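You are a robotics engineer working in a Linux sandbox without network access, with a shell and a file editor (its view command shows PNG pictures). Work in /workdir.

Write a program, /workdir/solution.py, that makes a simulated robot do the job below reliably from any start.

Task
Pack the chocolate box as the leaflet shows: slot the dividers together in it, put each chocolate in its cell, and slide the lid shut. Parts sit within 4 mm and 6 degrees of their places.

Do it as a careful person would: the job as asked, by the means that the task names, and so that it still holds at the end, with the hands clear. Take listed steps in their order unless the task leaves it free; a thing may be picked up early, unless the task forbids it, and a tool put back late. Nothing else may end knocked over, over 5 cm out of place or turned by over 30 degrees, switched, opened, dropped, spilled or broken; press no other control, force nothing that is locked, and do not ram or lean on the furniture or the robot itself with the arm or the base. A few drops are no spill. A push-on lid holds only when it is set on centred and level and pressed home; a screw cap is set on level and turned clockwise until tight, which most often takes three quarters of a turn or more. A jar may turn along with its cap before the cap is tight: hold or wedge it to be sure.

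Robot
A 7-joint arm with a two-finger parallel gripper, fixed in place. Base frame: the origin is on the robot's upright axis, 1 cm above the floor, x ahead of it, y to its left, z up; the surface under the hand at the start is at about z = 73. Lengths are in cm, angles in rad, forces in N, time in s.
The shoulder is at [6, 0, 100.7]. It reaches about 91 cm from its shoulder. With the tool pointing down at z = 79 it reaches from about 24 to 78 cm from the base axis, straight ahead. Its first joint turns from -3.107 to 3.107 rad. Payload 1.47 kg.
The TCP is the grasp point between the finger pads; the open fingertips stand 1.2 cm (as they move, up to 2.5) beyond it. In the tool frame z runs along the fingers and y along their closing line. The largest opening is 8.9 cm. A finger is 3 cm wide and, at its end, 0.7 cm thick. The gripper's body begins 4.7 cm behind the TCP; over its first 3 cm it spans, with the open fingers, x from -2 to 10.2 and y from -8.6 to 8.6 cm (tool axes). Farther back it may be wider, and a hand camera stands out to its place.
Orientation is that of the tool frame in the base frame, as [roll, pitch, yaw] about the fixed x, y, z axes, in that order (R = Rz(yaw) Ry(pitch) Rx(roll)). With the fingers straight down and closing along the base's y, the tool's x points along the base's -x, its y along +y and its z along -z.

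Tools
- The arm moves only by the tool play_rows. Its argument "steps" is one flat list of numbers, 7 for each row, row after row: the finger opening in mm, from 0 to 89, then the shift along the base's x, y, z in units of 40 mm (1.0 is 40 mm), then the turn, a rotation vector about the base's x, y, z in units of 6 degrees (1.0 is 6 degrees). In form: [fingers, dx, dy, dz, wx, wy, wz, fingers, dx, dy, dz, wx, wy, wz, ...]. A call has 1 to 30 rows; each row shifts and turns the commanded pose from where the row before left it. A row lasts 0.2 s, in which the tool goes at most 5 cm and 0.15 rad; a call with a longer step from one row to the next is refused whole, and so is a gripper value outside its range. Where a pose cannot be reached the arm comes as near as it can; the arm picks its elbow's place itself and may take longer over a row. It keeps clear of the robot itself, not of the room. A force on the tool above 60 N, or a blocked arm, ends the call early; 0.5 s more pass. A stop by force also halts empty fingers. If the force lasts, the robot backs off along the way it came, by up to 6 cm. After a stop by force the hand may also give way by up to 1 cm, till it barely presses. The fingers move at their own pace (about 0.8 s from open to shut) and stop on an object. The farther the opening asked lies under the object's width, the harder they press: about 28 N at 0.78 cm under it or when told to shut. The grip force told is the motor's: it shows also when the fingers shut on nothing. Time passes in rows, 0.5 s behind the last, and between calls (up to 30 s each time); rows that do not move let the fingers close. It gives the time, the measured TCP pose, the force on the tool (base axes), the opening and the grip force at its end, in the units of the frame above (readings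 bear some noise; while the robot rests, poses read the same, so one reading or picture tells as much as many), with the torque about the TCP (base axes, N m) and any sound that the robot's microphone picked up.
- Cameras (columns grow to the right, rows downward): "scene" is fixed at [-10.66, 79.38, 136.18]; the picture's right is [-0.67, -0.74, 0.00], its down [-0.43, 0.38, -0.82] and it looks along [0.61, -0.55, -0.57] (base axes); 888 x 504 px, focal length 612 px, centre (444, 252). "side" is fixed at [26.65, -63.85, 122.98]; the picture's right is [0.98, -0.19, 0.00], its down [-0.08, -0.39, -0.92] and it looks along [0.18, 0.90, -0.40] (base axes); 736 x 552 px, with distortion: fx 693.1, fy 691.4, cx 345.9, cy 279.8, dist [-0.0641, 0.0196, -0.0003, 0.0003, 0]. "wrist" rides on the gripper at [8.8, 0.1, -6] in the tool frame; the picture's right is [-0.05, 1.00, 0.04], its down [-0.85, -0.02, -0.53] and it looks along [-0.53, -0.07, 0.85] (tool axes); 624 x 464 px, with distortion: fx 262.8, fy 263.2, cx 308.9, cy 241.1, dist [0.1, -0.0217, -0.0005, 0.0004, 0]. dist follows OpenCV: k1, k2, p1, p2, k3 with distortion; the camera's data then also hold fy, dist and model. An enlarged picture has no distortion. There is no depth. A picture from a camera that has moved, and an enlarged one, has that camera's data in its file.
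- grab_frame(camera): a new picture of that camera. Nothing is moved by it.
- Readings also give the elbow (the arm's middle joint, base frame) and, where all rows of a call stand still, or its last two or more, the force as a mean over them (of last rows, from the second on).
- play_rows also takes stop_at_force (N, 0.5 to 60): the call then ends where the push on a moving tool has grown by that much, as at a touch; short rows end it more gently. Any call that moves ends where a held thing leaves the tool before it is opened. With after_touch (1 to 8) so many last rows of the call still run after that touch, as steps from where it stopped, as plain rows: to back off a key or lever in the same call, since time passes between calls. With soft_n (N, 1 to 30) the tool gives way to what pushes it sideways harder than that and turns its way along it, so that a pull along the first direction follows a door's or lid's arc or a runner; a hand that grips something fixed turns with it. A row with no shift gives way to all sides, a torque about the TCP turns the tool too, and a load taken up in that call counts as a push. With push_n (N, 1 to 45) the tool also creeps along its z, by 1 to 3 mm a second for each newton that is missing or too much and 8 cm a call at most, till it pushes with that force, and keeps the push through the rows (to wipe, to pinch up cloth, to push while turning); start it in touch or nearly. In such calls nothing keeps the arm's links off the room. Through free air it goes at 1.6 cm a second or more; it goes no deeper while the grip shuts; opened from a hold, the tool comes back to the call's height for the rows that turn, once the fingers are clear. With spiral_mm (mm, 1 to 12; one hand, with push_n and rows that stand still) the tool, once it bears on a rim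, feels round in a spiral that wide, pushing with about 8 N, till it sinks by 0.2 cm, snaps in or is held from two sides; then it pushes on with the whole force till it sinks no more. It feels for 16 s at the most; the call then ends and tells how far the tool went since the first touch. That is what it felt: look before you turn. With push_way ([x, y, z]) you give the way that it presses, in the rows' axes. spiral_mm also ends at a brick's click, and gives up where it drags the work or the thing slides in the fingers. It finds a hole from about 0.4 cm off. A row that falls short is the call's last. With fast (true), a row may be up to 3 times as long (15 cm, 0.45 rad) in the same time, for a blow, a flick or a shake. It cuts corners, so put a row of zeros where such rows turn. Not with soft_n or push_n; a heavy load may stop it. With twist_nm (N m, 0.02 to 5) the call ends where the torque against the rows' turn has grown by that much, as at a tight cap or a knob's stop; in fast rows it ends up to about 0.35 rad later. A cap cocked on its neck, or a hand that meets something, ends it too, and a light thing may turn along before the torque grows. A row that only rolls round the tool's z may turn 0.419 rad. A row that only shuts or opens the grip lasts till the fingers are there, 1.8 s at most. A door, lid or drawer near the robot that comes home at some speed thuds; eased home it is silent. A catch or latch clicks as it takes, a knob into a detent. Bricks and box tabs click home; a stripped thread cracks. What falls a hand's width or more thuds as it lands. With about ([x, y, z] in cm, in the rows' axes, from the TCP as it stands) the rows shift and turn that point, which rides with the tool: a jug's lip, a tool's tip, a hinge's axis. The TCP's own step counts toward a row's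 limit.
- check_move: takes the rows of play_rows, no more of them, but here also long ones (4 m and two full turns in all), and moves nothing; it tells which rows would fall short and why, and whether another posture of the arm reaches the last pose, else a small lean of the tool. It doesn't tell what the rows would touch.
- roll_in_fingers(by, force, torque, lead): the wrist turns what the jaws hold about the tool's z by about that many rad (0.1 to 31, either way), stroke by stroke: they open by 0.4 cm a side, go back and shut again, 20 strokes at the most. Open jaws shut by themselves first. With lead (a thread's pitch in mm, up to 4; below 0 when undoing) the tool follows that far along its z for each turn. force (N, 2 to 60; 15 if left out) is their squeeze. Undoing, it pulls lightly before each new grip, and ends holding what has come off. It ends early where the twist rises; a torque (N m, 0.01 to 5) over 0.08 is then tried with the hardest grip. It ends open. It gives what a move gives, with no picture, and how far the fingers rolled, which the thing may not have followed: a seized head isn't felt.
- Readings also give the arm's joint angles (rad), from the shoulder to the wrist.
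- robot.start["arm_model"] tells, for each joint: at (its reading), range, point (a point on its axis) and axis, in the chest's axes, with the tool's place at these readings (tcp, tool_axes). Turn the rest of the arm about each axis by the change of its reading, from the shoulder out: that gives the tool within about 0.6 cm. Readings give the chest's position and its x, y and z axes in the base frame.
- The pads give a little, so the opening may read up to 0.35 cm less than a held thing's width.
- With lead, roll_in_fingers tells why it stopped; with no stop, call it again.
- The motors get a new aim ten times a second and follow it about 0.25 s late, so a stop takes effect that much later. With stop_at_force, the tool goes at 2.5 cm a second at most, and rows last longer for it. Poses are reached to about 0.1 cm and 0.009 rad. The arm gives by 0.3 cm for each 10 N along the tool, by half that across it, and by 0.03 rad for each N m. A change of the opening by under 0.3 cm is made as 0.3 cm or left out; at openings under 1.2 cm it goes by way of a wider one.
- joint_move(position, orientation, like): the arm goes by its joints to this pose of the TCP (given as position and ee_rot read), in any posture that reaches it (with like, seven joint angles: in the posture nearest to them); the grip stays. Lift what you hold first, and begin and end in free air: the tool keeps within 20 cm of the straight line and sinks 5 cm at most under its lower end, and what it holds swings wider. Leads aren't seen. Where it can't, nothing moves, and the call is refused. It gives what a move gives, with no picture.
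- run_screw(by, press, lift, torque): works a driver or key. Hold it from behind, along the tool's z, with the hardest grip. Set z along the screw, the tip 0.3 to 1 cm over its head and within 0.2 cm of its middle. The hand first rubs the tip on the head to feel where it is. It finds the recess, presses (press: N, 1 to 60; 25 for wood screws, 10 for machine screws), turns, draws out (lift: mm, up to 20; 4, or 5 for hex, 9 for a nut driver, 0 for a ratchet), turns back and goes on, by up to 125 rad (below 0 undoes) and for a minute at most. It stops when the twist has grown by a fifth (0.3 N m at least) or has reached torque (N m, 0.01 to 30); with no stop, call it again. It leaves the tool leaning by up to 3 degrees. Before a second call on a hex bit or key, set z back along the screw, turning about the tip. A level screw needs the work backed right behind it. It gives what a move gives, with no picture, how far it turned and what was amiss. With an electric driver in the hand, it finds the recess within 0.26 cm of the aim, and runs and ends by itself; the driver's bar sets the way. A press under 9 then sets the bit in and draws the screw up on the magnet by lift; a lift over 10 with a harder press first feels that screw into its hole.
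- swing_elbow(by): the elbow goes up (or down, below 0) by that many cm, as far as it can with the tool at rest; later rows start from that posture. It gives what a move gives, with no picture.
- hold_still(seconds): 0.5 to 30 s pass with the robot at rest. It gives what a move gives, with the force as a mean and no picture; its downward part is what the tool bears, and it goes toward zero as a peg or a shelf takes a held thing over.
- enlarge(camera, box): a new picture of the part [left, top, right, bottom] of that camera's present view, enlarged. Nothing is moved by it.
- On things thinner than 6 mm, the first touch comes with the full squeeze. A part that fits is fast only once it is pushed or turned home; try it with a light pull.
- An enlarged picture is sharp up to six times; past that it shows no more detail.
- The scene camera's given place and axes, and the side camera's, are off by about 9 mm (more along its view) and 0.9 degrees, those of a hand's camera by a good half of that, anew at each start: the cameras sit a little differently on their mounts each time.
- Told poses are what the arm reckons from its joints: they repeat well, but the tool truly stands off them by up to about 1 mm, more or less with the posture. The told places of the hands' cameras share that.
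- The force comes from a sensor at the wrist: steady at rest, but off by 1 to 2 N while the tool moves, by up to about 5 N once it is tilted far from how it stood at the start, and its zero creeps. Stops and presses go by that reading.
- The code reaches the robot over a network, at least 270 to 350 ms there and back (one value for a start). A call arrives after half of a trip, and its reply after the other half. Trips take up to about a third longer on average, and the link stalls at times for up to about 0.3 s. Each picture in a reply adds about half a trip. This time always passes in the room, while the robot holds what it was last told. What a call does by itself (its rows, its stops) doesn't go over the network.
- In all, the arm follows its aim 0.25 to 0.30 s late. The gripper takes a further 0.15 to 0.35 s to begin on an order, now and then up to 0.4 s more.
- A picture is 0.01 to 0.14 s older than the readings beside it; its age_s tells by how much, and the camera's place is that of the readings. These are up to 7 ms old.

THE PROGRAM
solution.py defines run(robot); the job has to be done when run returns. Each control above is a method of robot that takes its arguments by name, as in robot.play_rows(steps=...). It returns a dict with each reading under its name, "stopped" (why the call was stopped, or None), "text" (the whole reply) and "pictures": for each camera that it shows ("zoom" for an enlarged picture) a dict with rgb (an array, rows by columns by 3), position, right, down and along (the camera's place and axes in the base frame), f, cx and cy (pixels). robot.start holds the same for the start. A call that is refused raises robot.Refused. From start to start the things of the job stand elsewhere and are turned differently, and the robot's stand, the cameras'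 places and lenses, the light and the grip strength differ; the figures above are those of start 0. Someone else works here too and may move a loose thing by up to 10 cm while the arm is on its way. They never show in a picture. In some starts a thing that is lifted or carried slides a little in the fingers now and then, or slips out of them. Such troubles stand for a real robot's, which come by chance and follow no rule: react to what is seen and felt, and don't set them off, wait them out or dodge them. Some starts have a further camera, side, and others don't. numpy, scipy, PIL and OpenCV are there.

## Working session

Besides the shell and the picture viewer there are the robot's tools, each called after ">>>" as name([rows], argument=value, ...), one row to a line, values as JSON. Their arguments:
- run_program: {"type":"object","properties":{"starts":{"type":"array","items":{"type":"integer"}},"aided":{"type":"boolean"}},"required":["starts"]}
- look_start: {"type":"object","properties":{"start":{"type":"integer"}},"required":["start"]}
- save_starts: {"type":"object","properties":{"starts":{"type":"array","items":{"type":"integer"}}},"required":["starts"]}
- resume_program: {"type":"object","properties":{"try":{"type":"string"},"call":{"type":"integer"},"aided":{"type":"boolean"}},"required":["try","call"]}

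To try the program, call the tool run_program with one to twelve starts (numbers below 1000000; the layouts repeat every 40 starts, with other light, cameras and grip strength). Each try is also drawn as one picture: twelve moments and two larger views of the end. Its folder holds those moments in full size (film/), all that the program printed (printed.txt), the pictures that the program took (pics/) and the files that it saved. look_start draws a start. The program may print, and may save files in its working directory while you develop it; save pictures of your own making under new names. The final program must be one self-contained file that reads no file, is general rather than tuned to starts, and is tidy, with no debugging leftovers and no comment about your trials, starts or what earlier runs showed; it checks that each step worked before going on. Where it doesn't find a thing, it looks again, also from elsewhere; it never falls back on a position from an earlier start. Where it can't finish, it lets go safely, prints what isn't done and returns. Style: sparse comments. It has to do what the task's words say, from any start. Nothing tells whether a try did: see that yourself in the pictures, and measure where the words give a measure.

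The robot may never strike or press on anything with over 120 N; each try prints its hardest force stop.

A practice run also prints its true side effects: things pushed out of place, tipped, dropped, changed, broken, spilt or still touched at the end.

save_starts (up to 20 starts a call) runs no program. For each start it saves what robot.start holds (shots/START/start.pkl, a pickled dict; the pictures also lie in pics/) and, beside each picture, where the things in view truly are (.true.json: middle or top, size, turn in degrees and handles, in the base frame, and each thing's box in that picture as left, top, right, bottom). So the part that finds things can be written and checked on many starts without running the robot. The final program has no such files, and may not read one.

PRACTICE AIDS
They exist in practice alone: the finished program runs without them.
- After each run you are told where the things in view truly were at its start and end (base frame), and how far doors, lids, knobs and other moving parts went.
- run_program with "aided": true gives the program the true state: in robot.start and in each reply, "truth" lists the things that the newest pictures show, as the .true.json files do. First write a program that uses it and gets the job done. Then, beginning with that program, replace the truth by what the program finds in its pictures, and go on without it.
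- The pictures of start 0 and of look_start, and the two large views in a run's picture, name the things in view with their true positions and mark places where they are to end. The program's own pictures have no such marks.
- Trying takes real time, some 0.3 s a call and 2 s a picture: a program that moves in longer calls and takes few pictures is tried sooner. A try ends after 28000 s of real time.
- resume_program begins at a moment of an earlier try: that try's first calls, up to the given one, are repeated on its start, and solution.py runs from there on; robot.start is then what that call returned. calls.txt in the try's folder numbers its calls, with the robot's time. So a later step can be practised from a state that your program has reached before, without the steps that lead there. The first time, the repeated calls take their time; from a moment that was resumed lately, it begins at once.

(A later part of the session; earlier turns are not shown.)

>>> run_program(starts=[22,1], aided=true)

```text
start 22: the program ran to its end; ended at 169 s after 81 calls; force stops 0; side effects: none; picture: runs/012_start22/film.png
truly, at the start (base frame, cm): chocolate box middle [43.9, 43.6, 76.4], turned -51.0 degrees; long divider middle [16.0, 46.2, 76.0], turned 73.0 degrees; short divider middle [17.1, 43.9, 76.0], turned -112.0 degrees; short divider middle [18.5, 41.4, 76.0], turned -103.0 degrees; short divider middle [24.1, 41.1, 76.0], turned -112.0 degrees; dark chocolate truffle middle [33.0, 19.0, 76.0], turned 20.0 degrees; gold foil praline middle [41.6, 12.8, 76.1], turned -79.0 degrees; white chocolate praline middle [36.7, 15.8, 75.8], turned -150.0 degrees; red foil praline middle [47.2, 6.7, 75.9], turned 103.0 degrees; white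 chocolate praline middle [49.1, 17.0, 75.8], turned -28.0 degrees; red foil praline middle [52.4, 11.8, 75.9], turned 98.0 degrees; dark chocolate truffle middle [43.7, 19.1, 76.0], turned 52.0 degrees; gold foil praline middle [36.7, 23.6, 76.1], turned -79.0 degrees; sliding lid middle [60.9, 29.3, 76.0], turned -150.0 degrees; chocolate platter middle [43.4, 16.7, 74.4], turned -39.0 degrees
truly, at the end (base frame, cm): chocolate box middle [43.9, 43.6, 76.4], turned -51.0 degrees; long divider middle [16.0, 46.2, 76.0], turned 73.0 degrees; short divider middle [17.1, 43.9, 76.0], turned -112.0 degrees; short divider middle [18.5, 41.4, 76.0], turned -103.0 degrees; short divider middle [24.1, 41.1, 76.0], turned -112.0 degrees; dark chocolate truffle middle [33.0, 19.0, 76.0], turned 20.0 degrees; gold foil praline middle [41.6, 12.8, 76.1], turned -79.0 degrees; white chocolate praline middle [36.7, 15.8, 75.8], turned -150.0 degrees; red foil praline middle [47.2, 6.7, 75.9], turned 103.0 degrees; white chocolate praline middle [49.1, 17.0, 75.8], turned -28.0 degrees; red foil praline middle [52.4, 11.8, 75.9], turned 98.0 degrees; dark chocolate truffle middle [43.7, 19.1, 76.0], turned 52.0 degrees; gold foil praline middle [36.7, 23.6, 76.1], turned -79.0 degrees; sliding lid middle [60.9, 29.3, 76.0], turned -150.0 degrees; chocolate box leaflet middle [54.2, 66.8, 88.2], turned -52.0 degrees; lid rest middle [61.6, 27.1, 74.7], turned -67.0 degrees
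#19 calibration 0.95 19.35 [43.88 43.61 74.04] -50.93 [0.11 -0.21 -0.47]
The long divider: the divider is no longer where it was.
#28 at [17.83 52.54 82.78] 60.60 None
#31 The long divider 0.19 2.39 0.003
The long divider: the divider is no longer where it was.
#38 at [17.94 52.54 82.79] 81.60 None
#41 The long divider 0.16 2.38 0.005
The long divider: the divider is no longer where it was.
#48 at [17.92 52.51 82.79] 101.80 None
#51 The long divider 0.18 2.48 0.010
The long divider: the divider is no longer where it was.
#58 at [17.99 52.47 82.78] 122.00 None
#61 The long divider 0.17 2.44 0.003
The long divider: the divider is no longer where it was.
#68 at [17.94 52.53 82.88] 143.20 None
#71 The long divider 0.18 2.39 0.009
The long divider: the divider is no longer where it was.
#78 at [17.87 52.51 82.86] 163.60 None
#81 The long divider 0.17 2.35 0.012
Not done from this step on. The long divider: it did not work after several attempts.

start 1: the program ran to its end; ended at 316 s after 161 calls; force stops 0; side effects: none; picture: runs/012_start1/film.png
truly, at the start (base frame, cm): chocolate box middle [50.6, 44.2, 75.8], turned 20.0 degrees; long divider middle [23.2, 67.3, 75.4], turned 39.0 degrees; short divider middle [25.6, 62.1, 75.4], turned -157.0 degrees; short divider middle [27.5, 57.3, 75.4], turned -152.0 degrees; short divider middle [27.3, 53.5, 75.4], turned -161.0 degrees; dark chocolate truffle middle [65.3, 13.4, 75.3], turned 28.0 degrees; gold foil praline middle [61.7, 18.6, 75.5], turned 67.0 degrees; white chocolate praline middle [58.3, 10.8, 75.1], turned -162.0 degrees; red foil praline middle [56.9, 14.7, 75.2], turned 118.0 degrees; white chocolate praline middle [66.4, 9.1, 75.1], turned 108.0 degrees; red foil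 praline middle [56.8, 23.7, 75.2], turned -135.0 degrees; dark chocolate truffle middle [60.9, 4.6, 75.3], turned 105.0 degrees; gold foil praline middle [53.7, 17.7, 75.5], turned 60.0 degrees; sliding lid middle [73.5, 23.6, 75.7], turned 110.0 degrees; chocolate platter middle [60.0, 13.9, 73.8], turned -51.0 degrees
truly, at the end (base frame, cm): chocolate box middle [50.9, 44.3, 75.8], turned -50.0 degrees; long divider middle [50.9, 44.3, 75.3], turned -50.0 degrees; short divider middle [50.9, 44.3, 75.3], turned -140.0 degrees; short divider middle [48.1, 47.7, 75.3], turned -140.0 degrees; short divider middle [53.8, 40.9, 75.3], turned -140.0 degrees; dark chocolate truffle middle [65.3, 13.4, 75.3], turned 28.0 degrees; gold foil praline middle [61.7, 18.6, 75.5], turned 67.0 degrees; white chocolate praline middle [58.3, 10.8, 75.1], turned -162.0 degrees; red foil praline middle [56.9, 14.7, 75.2], turned 118.0 degrees; white chocolate praline middle [54.3, 43.7, 75.0], turned -169.0 degrees; red foil praline middle [56.9, 40.7, 75.1], turned -126.0 degrees; dark chocolate truffle middle [60.9, 4.6, 75.3], turned 105.0 degrees; gold foil praline middle [53.7, 17.7, 75.5], turned 60.0 degrees; sliding lid middle [73.5, 23.6, 75.7], turned 110.0 degrees; chocolate platter middle [60.0, 13.9, 73.8], turned -51.0 degrees; divider block middle [26.3, 60.3, 74.2], turned -66.0 degrees
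#20 calibration 0.98 18.81 [50.52 44.21 73.57] 20.06 [-0.05 -0.013 -0.51]
#24 moving box [0.002 -0.02 -0.04] -70.02 0.70
#60 The long divider 1.00 0.03 0.001
#80 Short divider 1 1.00 0.10 0.005
#99 Short divider 2 1.00 0.09 0.006
#118 Short divider 3 1.00 0.09 0.007
#135 Chocolate 1 (red) 0.71 True [-0.25 0.04 0.000]
#151 Chocolate 2 (white) 0.82 True [0.39 -0.05 0.000]
#153 Chocolate 2 (white) 0.79 True [0.39 -0.06 0.000]
#155 Chocolate 2 (white) 0.79 True [0.39 -0.06 0.000]
#157 Chocolate 2 (white) 0.79 True [0.38 -0.06 0.000]
#159 Chocolate 2 (white) 0.79 True [0.39 -0.06 0.000]
#161 Chocolate 2 (white) 0.79 True [0.40 -0.05 0.000]
Not done from this step on. Chocolate 2 (white): it did not work after several attempts.
```

```bash
cd /workdir && ls && wc -l src/*.py && cat src/a_base.py src/a_debug.py src/b_arm.py
```

```text
__pycache__
build.sh
dev
exp
pics
runs
shots
solution.py
src
start0
viz
  147 src/a_base.py
   17 src/a_debug.py
  188 src/b_arm.py
  200 src/c_view.py
   63 src/c_w.py
   21 src/d_kit.py
   61 src/e_leaflet.py
   47 src/f_box.py
   76 src/g_dividers.py
   71 src/h_sweets.py
  142 src/j_job.py
  513 src/k_steps.py
 1546 total
"""Packs the chocolate box: dividers, chocolates as the leaflet's chart shows, then the lid."""
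import copy
import itertools
import math
from functools import cached_property

import cv2
import numpy as np
from scipy import ndimage
from scipy.spatial.transform import Rotation

X, Y, Z = np.eye(3)
DEG = math.pi / 180


class Trouble(Exception):
    """A step that did not work."""


# ---------------------------------------------------------------- geometry

def vec(*values):
    return np.array(values, float)


def unit(v):
    return v / (np.linalg.norm(v, axis=-1, keepdims=True) + 1e-12)


def norm(v):
    return float(np.linalg.norm(v))


def flat(v):
    return v * vec(1, 1, 0)


def wrap(angle, period=2 * math.pi):
    return (angle + period / 2) % period - period / 2


def heading(v):
    return math.atan2(v[1], v[0])


def toward(angle):
    return np.stack([np.cos(angle), np.sin(angle), np.zeros_like(angle)], -1)


def turn(rotvec):
    return cv2.Rodrigues(np.asarray(rotvec, float))[0]


def turn_of(matrix):
    return Rotation.from_matrix(matrix).as_rotvec()


def turn_between(a, b):
    axis = np.cross(a, b)
    return unit(axis) * math.atan2(norm(axis), a @ b)


def lattice(xs, ys, zs=(0,)):
    return np.array(list(itertools.product(xs, ys, zs)), float)


def ring(centre, radius, count=16):
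    return centre + radius * toward(np.arange(count) * 2 * math.pi / count)


class Pose:
    """A rigid placement; `a @ b` chains placements and `a(points)` maps points."""

    def __init__(self, p=(0, 0, 0), R=np.eye(3)):
        self.p, self.R = np.array(p, float), np.array(R, float)
        self.x, self.y, self.z = self.R.T

    def __matmul__(self, other):
        return Pose(self(other.p), self.R @ other.R)

    def __call__(self, points):
        return np.asarray(points, float) @ self.R.T + self.p

    def inv(self):
        return Pose(-self.p @ self.R, self.R.T)

    def moved(self, shift):
        return Pose(self.p + shift, self.R)

    def nudged(self, six):
        return self @ Pose(six[:3], turn(six[3:6]))

    def reversed(self):
        return self @ level((0, 0, 0), math.pi)

    def gap(self, other):
        return norm(self.p - other.p), norm(turn_of(self.R @ other.R.T))

    def blend(self, other, share):
        return Pose(self.p + share * (other.p - self.p),
                    turn(share * turn_of(other.R @ self.R.T)) @ self.R)

    @property
    def yaw(self):
        return heading(self.x)

    @property
    def tilt(self):
        return math.acos(min(1.0, abs(self.z[2])))


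def level(p, yaw):
    return Pose(p, turn(Z * yaw))


def pointing_down(yaw):
    return turn(Z * yaw) @ np.diag([1.0, -1.0, -1.0])


class Outline:
    """Points on a thing's edges, each with a stretch of edge and the way into the thing."""

    def __init__(self, points, along, inward, layer="wood"):
        self.points, self.along, self.inward, self.layer = points, along, inward, layer

    @classmethod
    def of(cls, edges, spacing=0.6, layer="wood"):
        rows = []
        for start, end, inward in edges:
            span = np.subtract(end, start)
            count = max(2, round(norm(span) / spacing))
            rows += [(start + span * (i + 0.5) / count, span / count, inward) for i in range(count)]
        return cls(*np.array(rows, float).transpose(1, 0, 2), layer)

    def at(self, pose, scale=1.0):
        return Outline(pose(self.points * scale), scale * self.along @ pose.R.T,
                       self.inward @ pose.R.T, self.layer)

    def part(self, keep):
        return Outline(self.points[keep], self.along[keep], self.inward[keep], self.layer)


def mirrored(edges, axis):
    flip = 1 - 2 * axis
    return edges + [tuple(flip * v for v in edge) for edge in edges]


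DEBUG = 0
NOTES = []
VERBOSE = 1


def note(*items, level=1):
    def text(v):
        if isinstance(v, (np.ndarray, list, tuple)):
            return '[' + ' '.join(text(u) for u in v) + ']'
        return ('%.3f' % v if abs(v) < 0.02 else '%.2f' % v) if isinstance(v, (float, np.floating)) else str(v)
    line = ' '.join(text(v) for v in items)
    NOTES.append('#%d ' % len(CALLS) + line)
    if level <= VERBOSE:
        print(NOTES[-1])


CALLS = []
# ---------------------------------------------------------------- the arm

WIDE, HOVER, CARRY = 8.9, 8.8, 10.5
HAND = np.array([(0, 4, 0, 2.2), (0, -4, 0, 2.2), (0, 5.5, -5.5, 3.2), (0, -5.5, -5.5, 3.2),
                 (0, 0, -11, 6.5), (0, 0, -18, 5.5), (0, 0, -26, 7), (10, 0, -7, 3), (-6, 0, -12, 3)])


def fingertip(opening):
    """How far the fingertips stand beyond the TCP."""
    return math.sqrt(5.47 ** 2 - ((opening - 1.9) / 2) ** 2) - 2.97


def finger_room(pose, opening, points):
    """How far the points stay from the fingers."""
    local = pose.inv()(np.reshape(points, (-1, 3)))
    x, y, z = abs(local[:, 0]), abs(local[:, 1]) - opening / 2, local[:, 2] - fingertip(opening)
    plate = np.max([x - 1.5, y - 0.7, z], 0)
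    backing = np.max([x - 0.85, y - 1.35, z + 0.75], 0)
    return np.minimum(plate, backing).min(initial=9.0)


def grips(tip, width, yaws=(0, math.pi)):
    """Tool poses that put the fingertips at this point of a part, each with the cost of its lean."""
    for yaw, lean in itertools.product(yaws, range(-35, 36, 5)):
        R = pointing_down(yaw) @ turn(Y * lean * DEG)
        yield abs(lean) / 10, Pose(tip - R[:, 2] * fingertip(width), R)


def skewed(pose, degrees):
    """The pose leant across the closing line; a light part follows the pads as it is lifted."""
    return pose @ Pose(2 * Z, turn(X * degrees * DEG)) @ Pose(-2 * Z)


class Slipped(Trouble):
    """The held thing left the fingers."""


class Arm:
    def __init__(self, robot):
        self.robot = robot
        self.note(robot.start)
        self.shoulder = np.add(robot.start["chest position"], robot.start["arm_model"]["point"][1])
        self.asked = WIDE
        self.table = 74.0
        self.leaflet = None

    def note(self, reply):
        self.reply, self.opening = reply, reply["opening"]
        self.pose = Pose(reply["position"], Rotation.from_euler("xyz", reply["ee_rot"]).as_matrix())

    def bearing(self, point):
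        return heading(point - self.shoulder)

    def radius(self, point):
        return norm(flat(point - self.shoulder))

    def posture(self, pose):
        """With the elbow up: the wrist's distance from the shoulder, its bend and its roll."""
        flange = pose.p - 24.7 * pose.z - self.shoulder
        forearm = flat(flange)
        for _ in range(3):
            side = unit(forearm - pose.z * (forearm @ pose.z))
            wrist = flange - 7.6 * side
            stretch = norm(wrist)
            fold = math.acos(min(1.0, (stretch ** 2 + 35.1 ** 2 - 29.8 ** 2) / (2 * 35.1 * stretch)))
            pitch = math.asin(wrist[2] / stretch) - fold - 0.222
            forearm = math.cos(pitch) * unit(flat(wrist)) + math.sin(pitch) * Z
        bend = math.asin(pose.z @ np.cross(unit(np.cross(Z, wrist)), forearm) * 0.999)
        return stretch, bend, math.atan2(side @ pose.y, side @ pose.x)

    def room(self, pose):
        """The hand's distance from the leaflet."""
        if self.leaflet is None:
            return 99.0
        frame, span = self.leaflet
        centres = (pose(HAND[:, :3]) - frame.p) @ frame.R
        return (np.linalg.norm(centres - np.clip(centres, *span), axis=1) - HAND[:, 3]).min()

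    def effort(self, *poses):
        """Zero for easy poses, growing for awkward ones, infinite for impossible ones."""
        total = 0.0
        for pose in poses:
            stretch, bend, roll = self.posture(pose)
            room, lowest = self.room(pose), (pose(HAND[2:, :3])[:, 2] - HAND[2:, 3]).min()
            if not (19 < stretch < 64 and self.radius(pose.p) > 26 and bend > 0.25
                    and abs(roll) < 2.75 and room > -1 and lowest > self.table + 3):
                return math.inf
            total += (max(0, stretch - 60) / 4 + max(0, 24 - stretch) / 5 + 3 * max(0, 0.5 - bend)
                      + max(0, abs(roll) - 2.2) + max(0, 3 - room) ** 2)
        return total

    def play(self, poses, **options):
        """Runs through the poses and tells whether something stopped the arm."""
        for first in range(0, len(poses), 30):
            rows, before = [], self.pose
            for pose in poses[first:first + 30]:
                rows += [10 * self.asked, *(pose.p - before.p) / 4,
                         *turn_of(pose.R @ before.R.T) / (6 * DEG)]
                before = pose
            self.note(self.robot.play_rows(steps=[float(v) for v in rows], **options))
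            if "left the tool" in (self.reply["stopped"] or ""):
                raise Slipped("the part slipped out of the fingers")
            if self.reply["stopped"] or self.pose.gap(before)[0] > 0.9 or self.pose.gap(before)[1] > 0.03:
                return True
        return False

    def steps(self, start, goal, pace):
        distance, angle = start.gap(goal)
        count = max(1, math.ceil(max(distance / pace, angle / min(0.11, 0.06 * pace))))
        return [start.blend(goal, (i + 1) / count) for i in range(count)]

    def line(self, goal, pace=2.0):
        if self.play(self.steps(self.pose, goal, pace) + [goal]):
            raise Trouble("the arm was held up")

    def feel(self, goal, force=5.0, pace=0.5):
        """Moves slowly and tells whether it touched something on the way."""
        return self.play(self.steps(self.pose, goal, pace), stop_at_force=force)

    def settle(self, goal, tolerance=0.05, lever=8.0):
        """Small corrections fall in the motors' dead band, so each goes by a short detour."""
        for _ in range(6):
            shift, angle = goal.p - self.pose.p, goal.gap(self.pose)[1]
            if norm(shift * (1, 1, 0.6)) < tolerance and angle * lever < tolerance:
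                return
            self.play([goal.nudged(vec(0, 0, 0, 0, 0, 0.02)).moved(0.4 * Z), goal, goal])
            tolerance *= 1.1

    def jaws(self, opening):
        self.asked = min(max(opening, 0.0), WIDE)
        self.play([self.pose])

    def rise(self, height, pace=2.0):
        """Lifts the TCP to this height over the table, drawing in if the reach ends."""
        goal = self.pose.moved(max(0.0, self.table + height - self.pose.p[2]) * Z)
        while self.posture(goal)[0] > max(64.4, self.posture(self.pose)[0]):
            goal = goal.moved(-0.1 * toward(self.bearing(goal.p)))
        if goal.gap(self.pose)[0] > 0.2:
            self.line(goal, pace)

    def route(self, goal, inward, upward, pace):
        """Poses to the goal by a bowed path, along which the wrist never turns through its stop."""
        def angles(pose):
            lean = turn_between(-Z, pose.z)
            own = turn(-Z * self.bearing(pose.p))
            return np.r_[own @ lean, heading(own @ turn(-lean) @ pose.x)]

        def at(share):
            p = self.pose.p + share * (goal.p - self.pose.p)
            bearing = self.bearing(p)
            bow = min(1.0, 2 * math.sin(math.pi * share))
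            p = p + bow * (upward * Z - min(inward, self.radius(p) - 34) * toward(bearing))
            mixed = first + share * (last - first)
            return Pose(p, turn(Z * bearing) @ turn(mixed[:3]) @ pointing_down(mixed[3]))

        first, last = angles(self.pose), angles(goal)
        shares = np.linspace(0, 1, 61)
        fine = [at(share) for share in shares]
        rows = np.cumsum([0] + [max(np.divide(a.gap(b), (pace, 0.03 * pace))) + 1e-9
                                for a, b in zip(fine, fine[1:])])
        count = math.ceil(rows[-1]) + 2
        speeds = np.minimum(1, np.minimum(np.arange(1, count + 1), np.arange(count, 0, -1)) / 2.5)
        return [at(share) for share in np.interp(np.cumsum(speeds) / speeds.sum(), rows / rows[-1], shares)]

    def travel(self, goal, pace=3.7):
        needed = min(2.0, self.room(self.pose), self.room(goal)) - 0.3
        for inward, upward in ((0, 0), (4, 0), (9, 0), (15, 4), (24, 8)):
            path = self.route(goal, inward, upward, pace)
            if all(self.room(pose) > needed and self.posture(pose)[0] < 64.5 for pose in path):
                break
        if self.play(path + [goal]):
            if self.reply["stopped"]:
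                raise Trouble("the arm met something on its way")
            self.lift_elbow(1)
            if self.play(self.route(goal, 0, 0, pace) + [goal]):
                raise Trouble("the arm does not reach its goal")
        self.lift_elbow(6)

    def lift_elbow(self, allowed):
        """Brings the elbow back up once it hangs this far to one side."""
        across = unit(np.cross(Z, self.pose.p - 24.7 * self.pose.z - self.shoulder))
        if abs(across @ (self.reply["elbow"] - self.shoulder)) > allowed:
            try:
                self.note(self.robot.swing_elbow(by=15))
            except self.robot.Refused:
                pass
```

```bash
cd /workdir && cat src/c_view.py src/c_w.py src/d_kit.py
```

```text
# ---------------------------------------------------------------- pictures

class View:
    """A picture together with the place of the camera that took it."""

    def __init__(self, picture, correction=Pose()):
        self.rgb = picture["rgb"]
        u, _, vt = np.linalg.svd(np.c_[picture["right"], picture["down"], picture["along"]])
        self.pose = Pose(picture["position"], u @ vt) @ correction
        self.focal = vec(picture["f"], picture.get("fy", picture["f"]))
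        self.centre = vec(picture["cx"], picture["cy"])
        self.dist = np.array(picture.get("dist", np.zeros(5)), float)
        self.size = vec(*self.rgb.shape[1::-1])
        self.colour = cv2.GaussianBlur(self.rgb.astype(np.float32), (0, 0), 0.7)
        self.wood = self.colour @ np.float32([2, -1, -0.4])
        self.ink = -self.colour.min(2)
        self.hidden = np.zeros(self.rgb.shape[:2], np.uint8)

    def hide(self, corners):
        """Leaves out what lies behind the convex body with these corners."""
        pixels = np.clip(self.project(corners), -9999, 9999).astype(np.int32)
        cv2.fillConvexPoly(self.hidden, cv2.convexHull(pixels), 1)

    def placed(self, pose):
        other = copy.copy(self)
        other.pose = pose
        return other

    def project(self, points):
        q = (points - self.pose.p) @ self.pose.R
        x, y = np.moveaxis(q[..., :2] / np.maximum(q[..., 2:], 0.1), -1, 0)
        k1, k2, p1, p2, k3 = self.dist
        r = np.minimum(x * x + y * y, 2.5)
        gain = 1 + r * (k1 + r * (k2 + r * k3)) + 2 * np.clip(p1 * y + p2 * x, -0.1, 0.1)
        return np.stack([x * gain + p2 * r, y * gain + p1 * r], -1) * self.focal + self.centre

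    def rays(self, pixels):
        shown = ((np.asarray(pixels, float) - self.centre) / self.focal).reshape(-1, 1, 2)
        true = cv2.undistortPoints(shown, np.eye(3), self.dist).reshape(-1, 2)
        return np.c_[true, np.ones(len(true))] @ self.pose.R.T

    def on_level(self, pixels, height):
        rays = self.rays(pixels)
        return self.pose.p + rays * (height - self.pose.p[2]) / np.minimum(rays[:, 2:], -1e-3)

    def density(self, points):
        """Pixels to the centimetre at these points."""
        return self.focal[0] / np.maximum((points - self.pose.p) @ self.pose.z, 1)

    def shows(self, points):
        pixels = self.project(points)
        return ((pixels > 1) & (pixels < self.size - 2)).all(-1)

    def read(self, layer, pixels):
        """The layer's values at these pixels; NaN where they are not in view."""
        grid = np.clip(pixels, -9, 9999).astype(np.float32).reshape(len(pixels), -1, 2)
        values = cv2.remap(layer, grid, None, cv2.INTER_LINEAR, borderValue=(np.nan,) * 4)
        values[cv2.remap(self.hidden, grid, None, cv2.INTER_NEAREST) > 0] = np.nan
        return values.reshape(pixels.shape[:-1] + layer.shape[2:])

    def sample(self, layer, points):
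        return self.read(layer, self.project(points))


class Marks:
    """The picture's edges that lie within `reach` cm of an outline's points."""

    def __init__(self, view, outline, reach):
        pixels = view.project(outline.points)
        along = (view.project(outline.points + 0.1 * outline.along) - pixels) * 10
        inward = view.project(outline.points + 0.01 * outline.inward) - pixels
        normal = unit(along[:, ::-1] * (-1, 1))
        self.normal = normal * np.where((inward * normal).sum(1) < 0, -1, 1)[:, None]
        self.density = view.density(outline.points)
        step = np.maximum(reach * self.density, 1.5) / 12
        across = np.arange(-12, 13) * step[:, None]
        half = np.clip(step, 0.8, None)[:, None]

        def profile(offsets):
            spots = (pixels[:, None, None] + offsets[..., None, None] * self.normal[:, None, None]
                     + np.linspace(-0.4, 0.4, 5)[:, None] * along[:, None, None])
            return view.read(getattr(view, outline.layer), spots).mean(2)

        rise = profile(across + half) - profile(across - half)
        if rise.ndim == 3:
            rise = np.linalg.norm(rise, axis=2)
        self.seen = np.isfinite(rise).all(1)
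        rise = np.nan_to_num(rise)
        before, here, after = rise[:, :-2], rise[:, 1:-1], rise[:, 2:]
        peaks = np.where((here >= before) & (here >= after), here, 0)
        best = np.arange(len(rise)), (peaks * (1 - 0.5 * np.linspace(-1, 1, 23) ** 2)).argmax(1)
        fine = 0.5 * (before - after)[best] / np.minimum((before + after - 2 * here)[best], -1e-6)
        self.pixels = pixels + ((best[1] - 11 + fine) * step)[:, None] * self.normal
        self.found = self.seen & (peaks[best] > 5)

    def errors(self, view, outline):
        return ((view.project(outline.points) - self.pixels) * self.normal).sum(1) / self.density


def adjust(scene, slack, reaches):
    """The numbers, each within about its slack, for which scene(numbers) best fits the edges.

    scene(numbers) lists pairs of a view and an outline."""
    slack = np.array(slack, float)
    x = np.zeros(len(slack))
    for reach in reaches:
        marks = [Marks(view, outline, reach) for view, outline in scene(x * slack)]
        found = np.concatenate([m.found for m in marks])
        noise = np.hypot(reach / 6, 0.25 / np.concatenate([m.density for m in marks]))

        def errors(at):
            pairs = zip(marks, scene(at * slack))
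            return np.concatenate([m.errors(*pair) for m, pair in pairs]) * found / noise

        start, base = x, errors(x)
        slopes = np.array([(errors(x + 1e-3 * e) - base) * 1e3 if free else 0 * base
                           for e, free in zip(np.eye(len(x)), slack)])
        for _ in range(8):
            left = base + (x - start) @ slopes
            weighted = slopes / (1 + left ** 2) / 4
            x = x - np.linalg.solve(weighted @ slopes.T + np.eye(len(x)), weighted @ left + x)
    return x * slack


def support(pairs, tolerance=0.085):
    """The share of the outlines' points in view that lie on an edge."""
    hits = seen = total = 0
    for view, outline in pairs:
        marks = Marks(view, outline, 3 * tolerance)
        near = abs(marks.errors(view, outline)) < np.maximum(tolerance, 0.6 / marks.density)
        hits, seen = hits + (marks.found & near).sum(), seen + marks.seen.sum()
        total += len(near)
    return hits / max(seen, 0.3 * total)


def fit(outline, scale, pose, views, slack, reaches=(0.6, 0.4, 0.25, 0.15, 0.1)):
    """The pose near the given one at which the outline fits the views, and its support."""
    def scene(x):
        placed = outline.at(pose.nudged(x), scale)
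        return [(view, placed) for view in views]

    best = adjust(scene, slack, reaches)
    return pose.nudged(best), support(scene(best))


class Plan:
    """A level square grid, for looking at pictures as if from straight above."""

    def __init__(self, centre, radius, cell):
        self.cell, self.corner = cell, flat(centre) - (radius, radius, 0)
        steps = np.arange(int(2 * radius / cell) + 1) * cell
        self.ground = self.corner + steps[None, :, None] * X + steps[:, None, None] * Y

    def picture(self, view, layer, height):
        return view.sample(layer, self.ground + height * Z)

    def index(self, points):
        """Rows and columns of these points, kept inside the grid."""
        at = np.rint((points - self.corner)[..., 1::-1] / self.cell).astype(int)
        return tuple(np.moveaxis(np.clip(at, 0, len(self.ground) - 1), -1, 0))

    def slopes(self, views, height, soft):
        """The mean direction in which the views turn more wood-coloured."""
        total = count = 0
        for view in views:
            wood = cv2.GaussianBlur(self.picture(view, view.wood, height), (0, 0), 0.7)
            slope = np.dstack(np.gradient(wood)[::-1])
            size = np.linalg.norm(slope, axis=2, keepdims=True)
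            total, count = total + np.nan_to_num(slope / (size + soft)), count + np.isfinite(size)
        return np.float32(total / np.maximum(count, 1))

    def match(self, slopes, outline):
        half = int(abs(outline.points[:, :2]).max() / self.cell) + 3
        stencil = np.zeros((2 * half + 1, 2 * half + 1, 2), np.float32)
        at = outline.points[:, :2] / self.cell + half
        for corner in itertools.product((0, 1), (0, 1)):
            cell = np.floor(at).astype(int) + corner
            share = (1 - abs(at - cell)).prod(1, keepdims=True) / len(at)
            np.add.at(stencil, (cell[:, 1], cell[:, 0]), share * outline.inward[:, :2])
        return sum(cv2.filter2D(slopes[..., i], -1, stencil[..., i], borderType=cv2.BORDER_CONSTANT)
                   for i in (0, 1))

    def peaks(self, score, count, apart):
        top = score == ndimage.maximum_filter(score, int(2 * apart / self.cell) + 1)
        return sorted(zip(*np.nonzero(top & (score > 0))), key=lambda at: -score[at])[:count]

    def search(self, views, outline, scale, heights, yaws, count, apart=2.0, soft=8):
        """The likeliest level poses of an outline whose origin lies at one of these heights."""
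        score = np.zeros(self.ground.shape[:2], np.float32)
        choice = np.zeros(score.shape + (2,))
        for height in heights:
            slopes = self.slopes(views, height + scale * np.median(outline.points[:, 2]), soft)
            for yaw in yaws:
                match = self.match(slopes, outline.at(level((0, 0, 0), yaw), scale))
                choice[match > score] = height, yaw
                score = np.maximum(score, match)
        return [level(self.ground[at] + choice[at][0] * Z, choice[at][1])
                for at in self.peaks(score, count, apart)]


class Eyes:
    """The cameras, with the corrections to their told places."""

    def __init__(self, arm):
        self.arm, self.robot = arm, arm.robot
        self.first = dict(self.robot.start["pictures"])
        self.correction = {name: Pose() for name in self.first}
        self.fixed = [name for name in self.first if name != "wrist"]
        self.mount = arm.pose.inv() @ View(self.first["wrist"]).pose

    def camera(self, name):
        view = View(self.first[name], self.correction[name])
        return view.placed(self.arm.pose @ self.mount @ self.correction[name]) if name == "wrist" else view

    def picture(self, points, name):
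        if points is not None:
            camera = self.camera(name)
            pixels = np.clip(camera.project(np.array(points)), 0, camera.size)
            share = max((np.ptp(pixels, axis=0) / camera.size).max(), 1 / 6)
            if share < 0.85:
                span = share * camera.size
                corner = np.clip((pixels.min(0) + pixels.max(0) - span) / 2, 0, camera.size - span)
                box = [int(v) for v in (*corner, *corner + span)]
                return self.robot.enlarge(camera=name, box=box)["pictures"]["zoom"]
        return self.robot.grab_frame(camera=name)["pictures"][name]

    def look(self, points=None, name="wrist"):
        """A new view, enlarged on the points where that gains detail."""
        view = View(self.picture(points, name), self.correction[name])
        half, tip = self.arm.opening / 2, fingertip(self.arm.opening)
        finger = np.vstack([lattice((-1.6, 1.6), (half - 0.12, half + thick), (tip - back,))
                            for thick, back in ((0.9, -0.1), (1.5, 0.7), (4.0, 6.0))])
        for side in (1, -1):
            view.hide(self.arm.pose(finger * (1, side, 1)))
        return view

    def stance(self, target, distance, slant=0 * Z, yaw=None, off=18 * DEG):
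        """A tool pose from which the wrist camera sees the target along about -(Z + slant)."""
        arm = self.arm
        outward = toward(arm.bearing(target))
        yaw = heading(outward) if yaw is None else yaw
        options = []
        for back, twist in itertools.product((0, 0.15, 0.3, 0.5, 0.8, 1.2, -0.3), range(-8, 9)):
            way = unit(Z + slant - back * outward)
            R = turn(turn_between(Z, way)) @ pointing_down(yaw + 0.35 * twist) @ turn(Y * off)
            pose = Pose(target + distance * way - R @ self.mount.p, R)
            pose = pose.moved(way * max(0.0, arm.table + 11 - pose.p[2]) / way[2])
            options.append((arm.effort(pose) + 4 * abs(back) + 0.3 * abs(twist), pose))
        return cheapest(options, "no place to look from")

    def look_from(self, points, distance, slant=0 * Z, yaw=None, off=18 * DEG):
        self.arm.rise(CARRY)
        self.arm.travel(self.stance(np.mean(points, 0), distance, slant, yaw, off))
        return self.look(points)


def cheapest(options, complaint):
    cost, choice = min(options, key=lambda option: option[0], default=(math.inf, None))
    if math.isinf(cost):
        raise Trouble(complaint)
    return choice


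# ---------------------------------------------------------------- the kit
# Sizes are those of a kit at scale 1. The box's x points to its open end, the lid's to its handle.

BOX_HALF, BOX_WALL, BOX_FLOOR, BOX_TOP, GROOVE = vec(9.8, 5.35, 0), 0.75, 0.5, 4.7, 3.7
CELLS = [vec(x, y, BOX_FLOOR) for y in (2.375, -2.375) for x in (6.9, 2.3, -2.3, -6.9)]
SLOTS = 4.6, 0.0, -4.6
LONG, SHORT, DIVIDER_THICK, DIVIDER_HIGH = 17.85, 8.9, 0.3, 2.8
LID_HALF, LID_THICK = vec(9.375, 4.89, 0), 0.4
HANDLE, HANDLE_HALF = vec(8.68, 0, 1.6), vec(0.6, 2.5, 0)

BOX_RIM = Outline.of(mirrored([
    (vec(-9.8, 5.35, 4.7), vec(9.8, 5.35, 4.7), -Y), (vec(-9.05, 4.6, 4.7), vec(8.8, 4.6, 4.7), Y),
    (vec(-9.8, 0, 4.7), vec(-9.8, 5.35, 4.7), X), (vec(-9.05, 0, 4.7), vec(-9.05, 4.6, 4.7), -X),
    (vec(9.8, 0, 3.7), vec(9.8, 3.9, 3.7), -X), (vec(9.05, 0.6, 3.7), vec(9.05, 3.9, 3.7), X),
    (vec(9.8, 4.7, 4.7), vec(9.8, 5.25, 4.7), -X)], Y))
LID_FRAME = Outline.of(mirrored([
    (vec(-8.7, 4.89, 0), vec(9.3, 4.89, 0), -Y), (vec(-8.5, 3.99, 0), vec(7.8, 3.99, 0), Y),
    (vec(9.375, 3.3, 0), vec(9.375, 4.89, 0), -X), (vec(7.975, 3.2, 0), vec(7.975, 3.9, 0), X),
    (vec(-9.375, 0, -0.08), vec(-9.375, 4.5, -0.08), X), (vec(-8.625, 0, 0), vec(-8.625, 3.9, 0), -X)], Y))
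```

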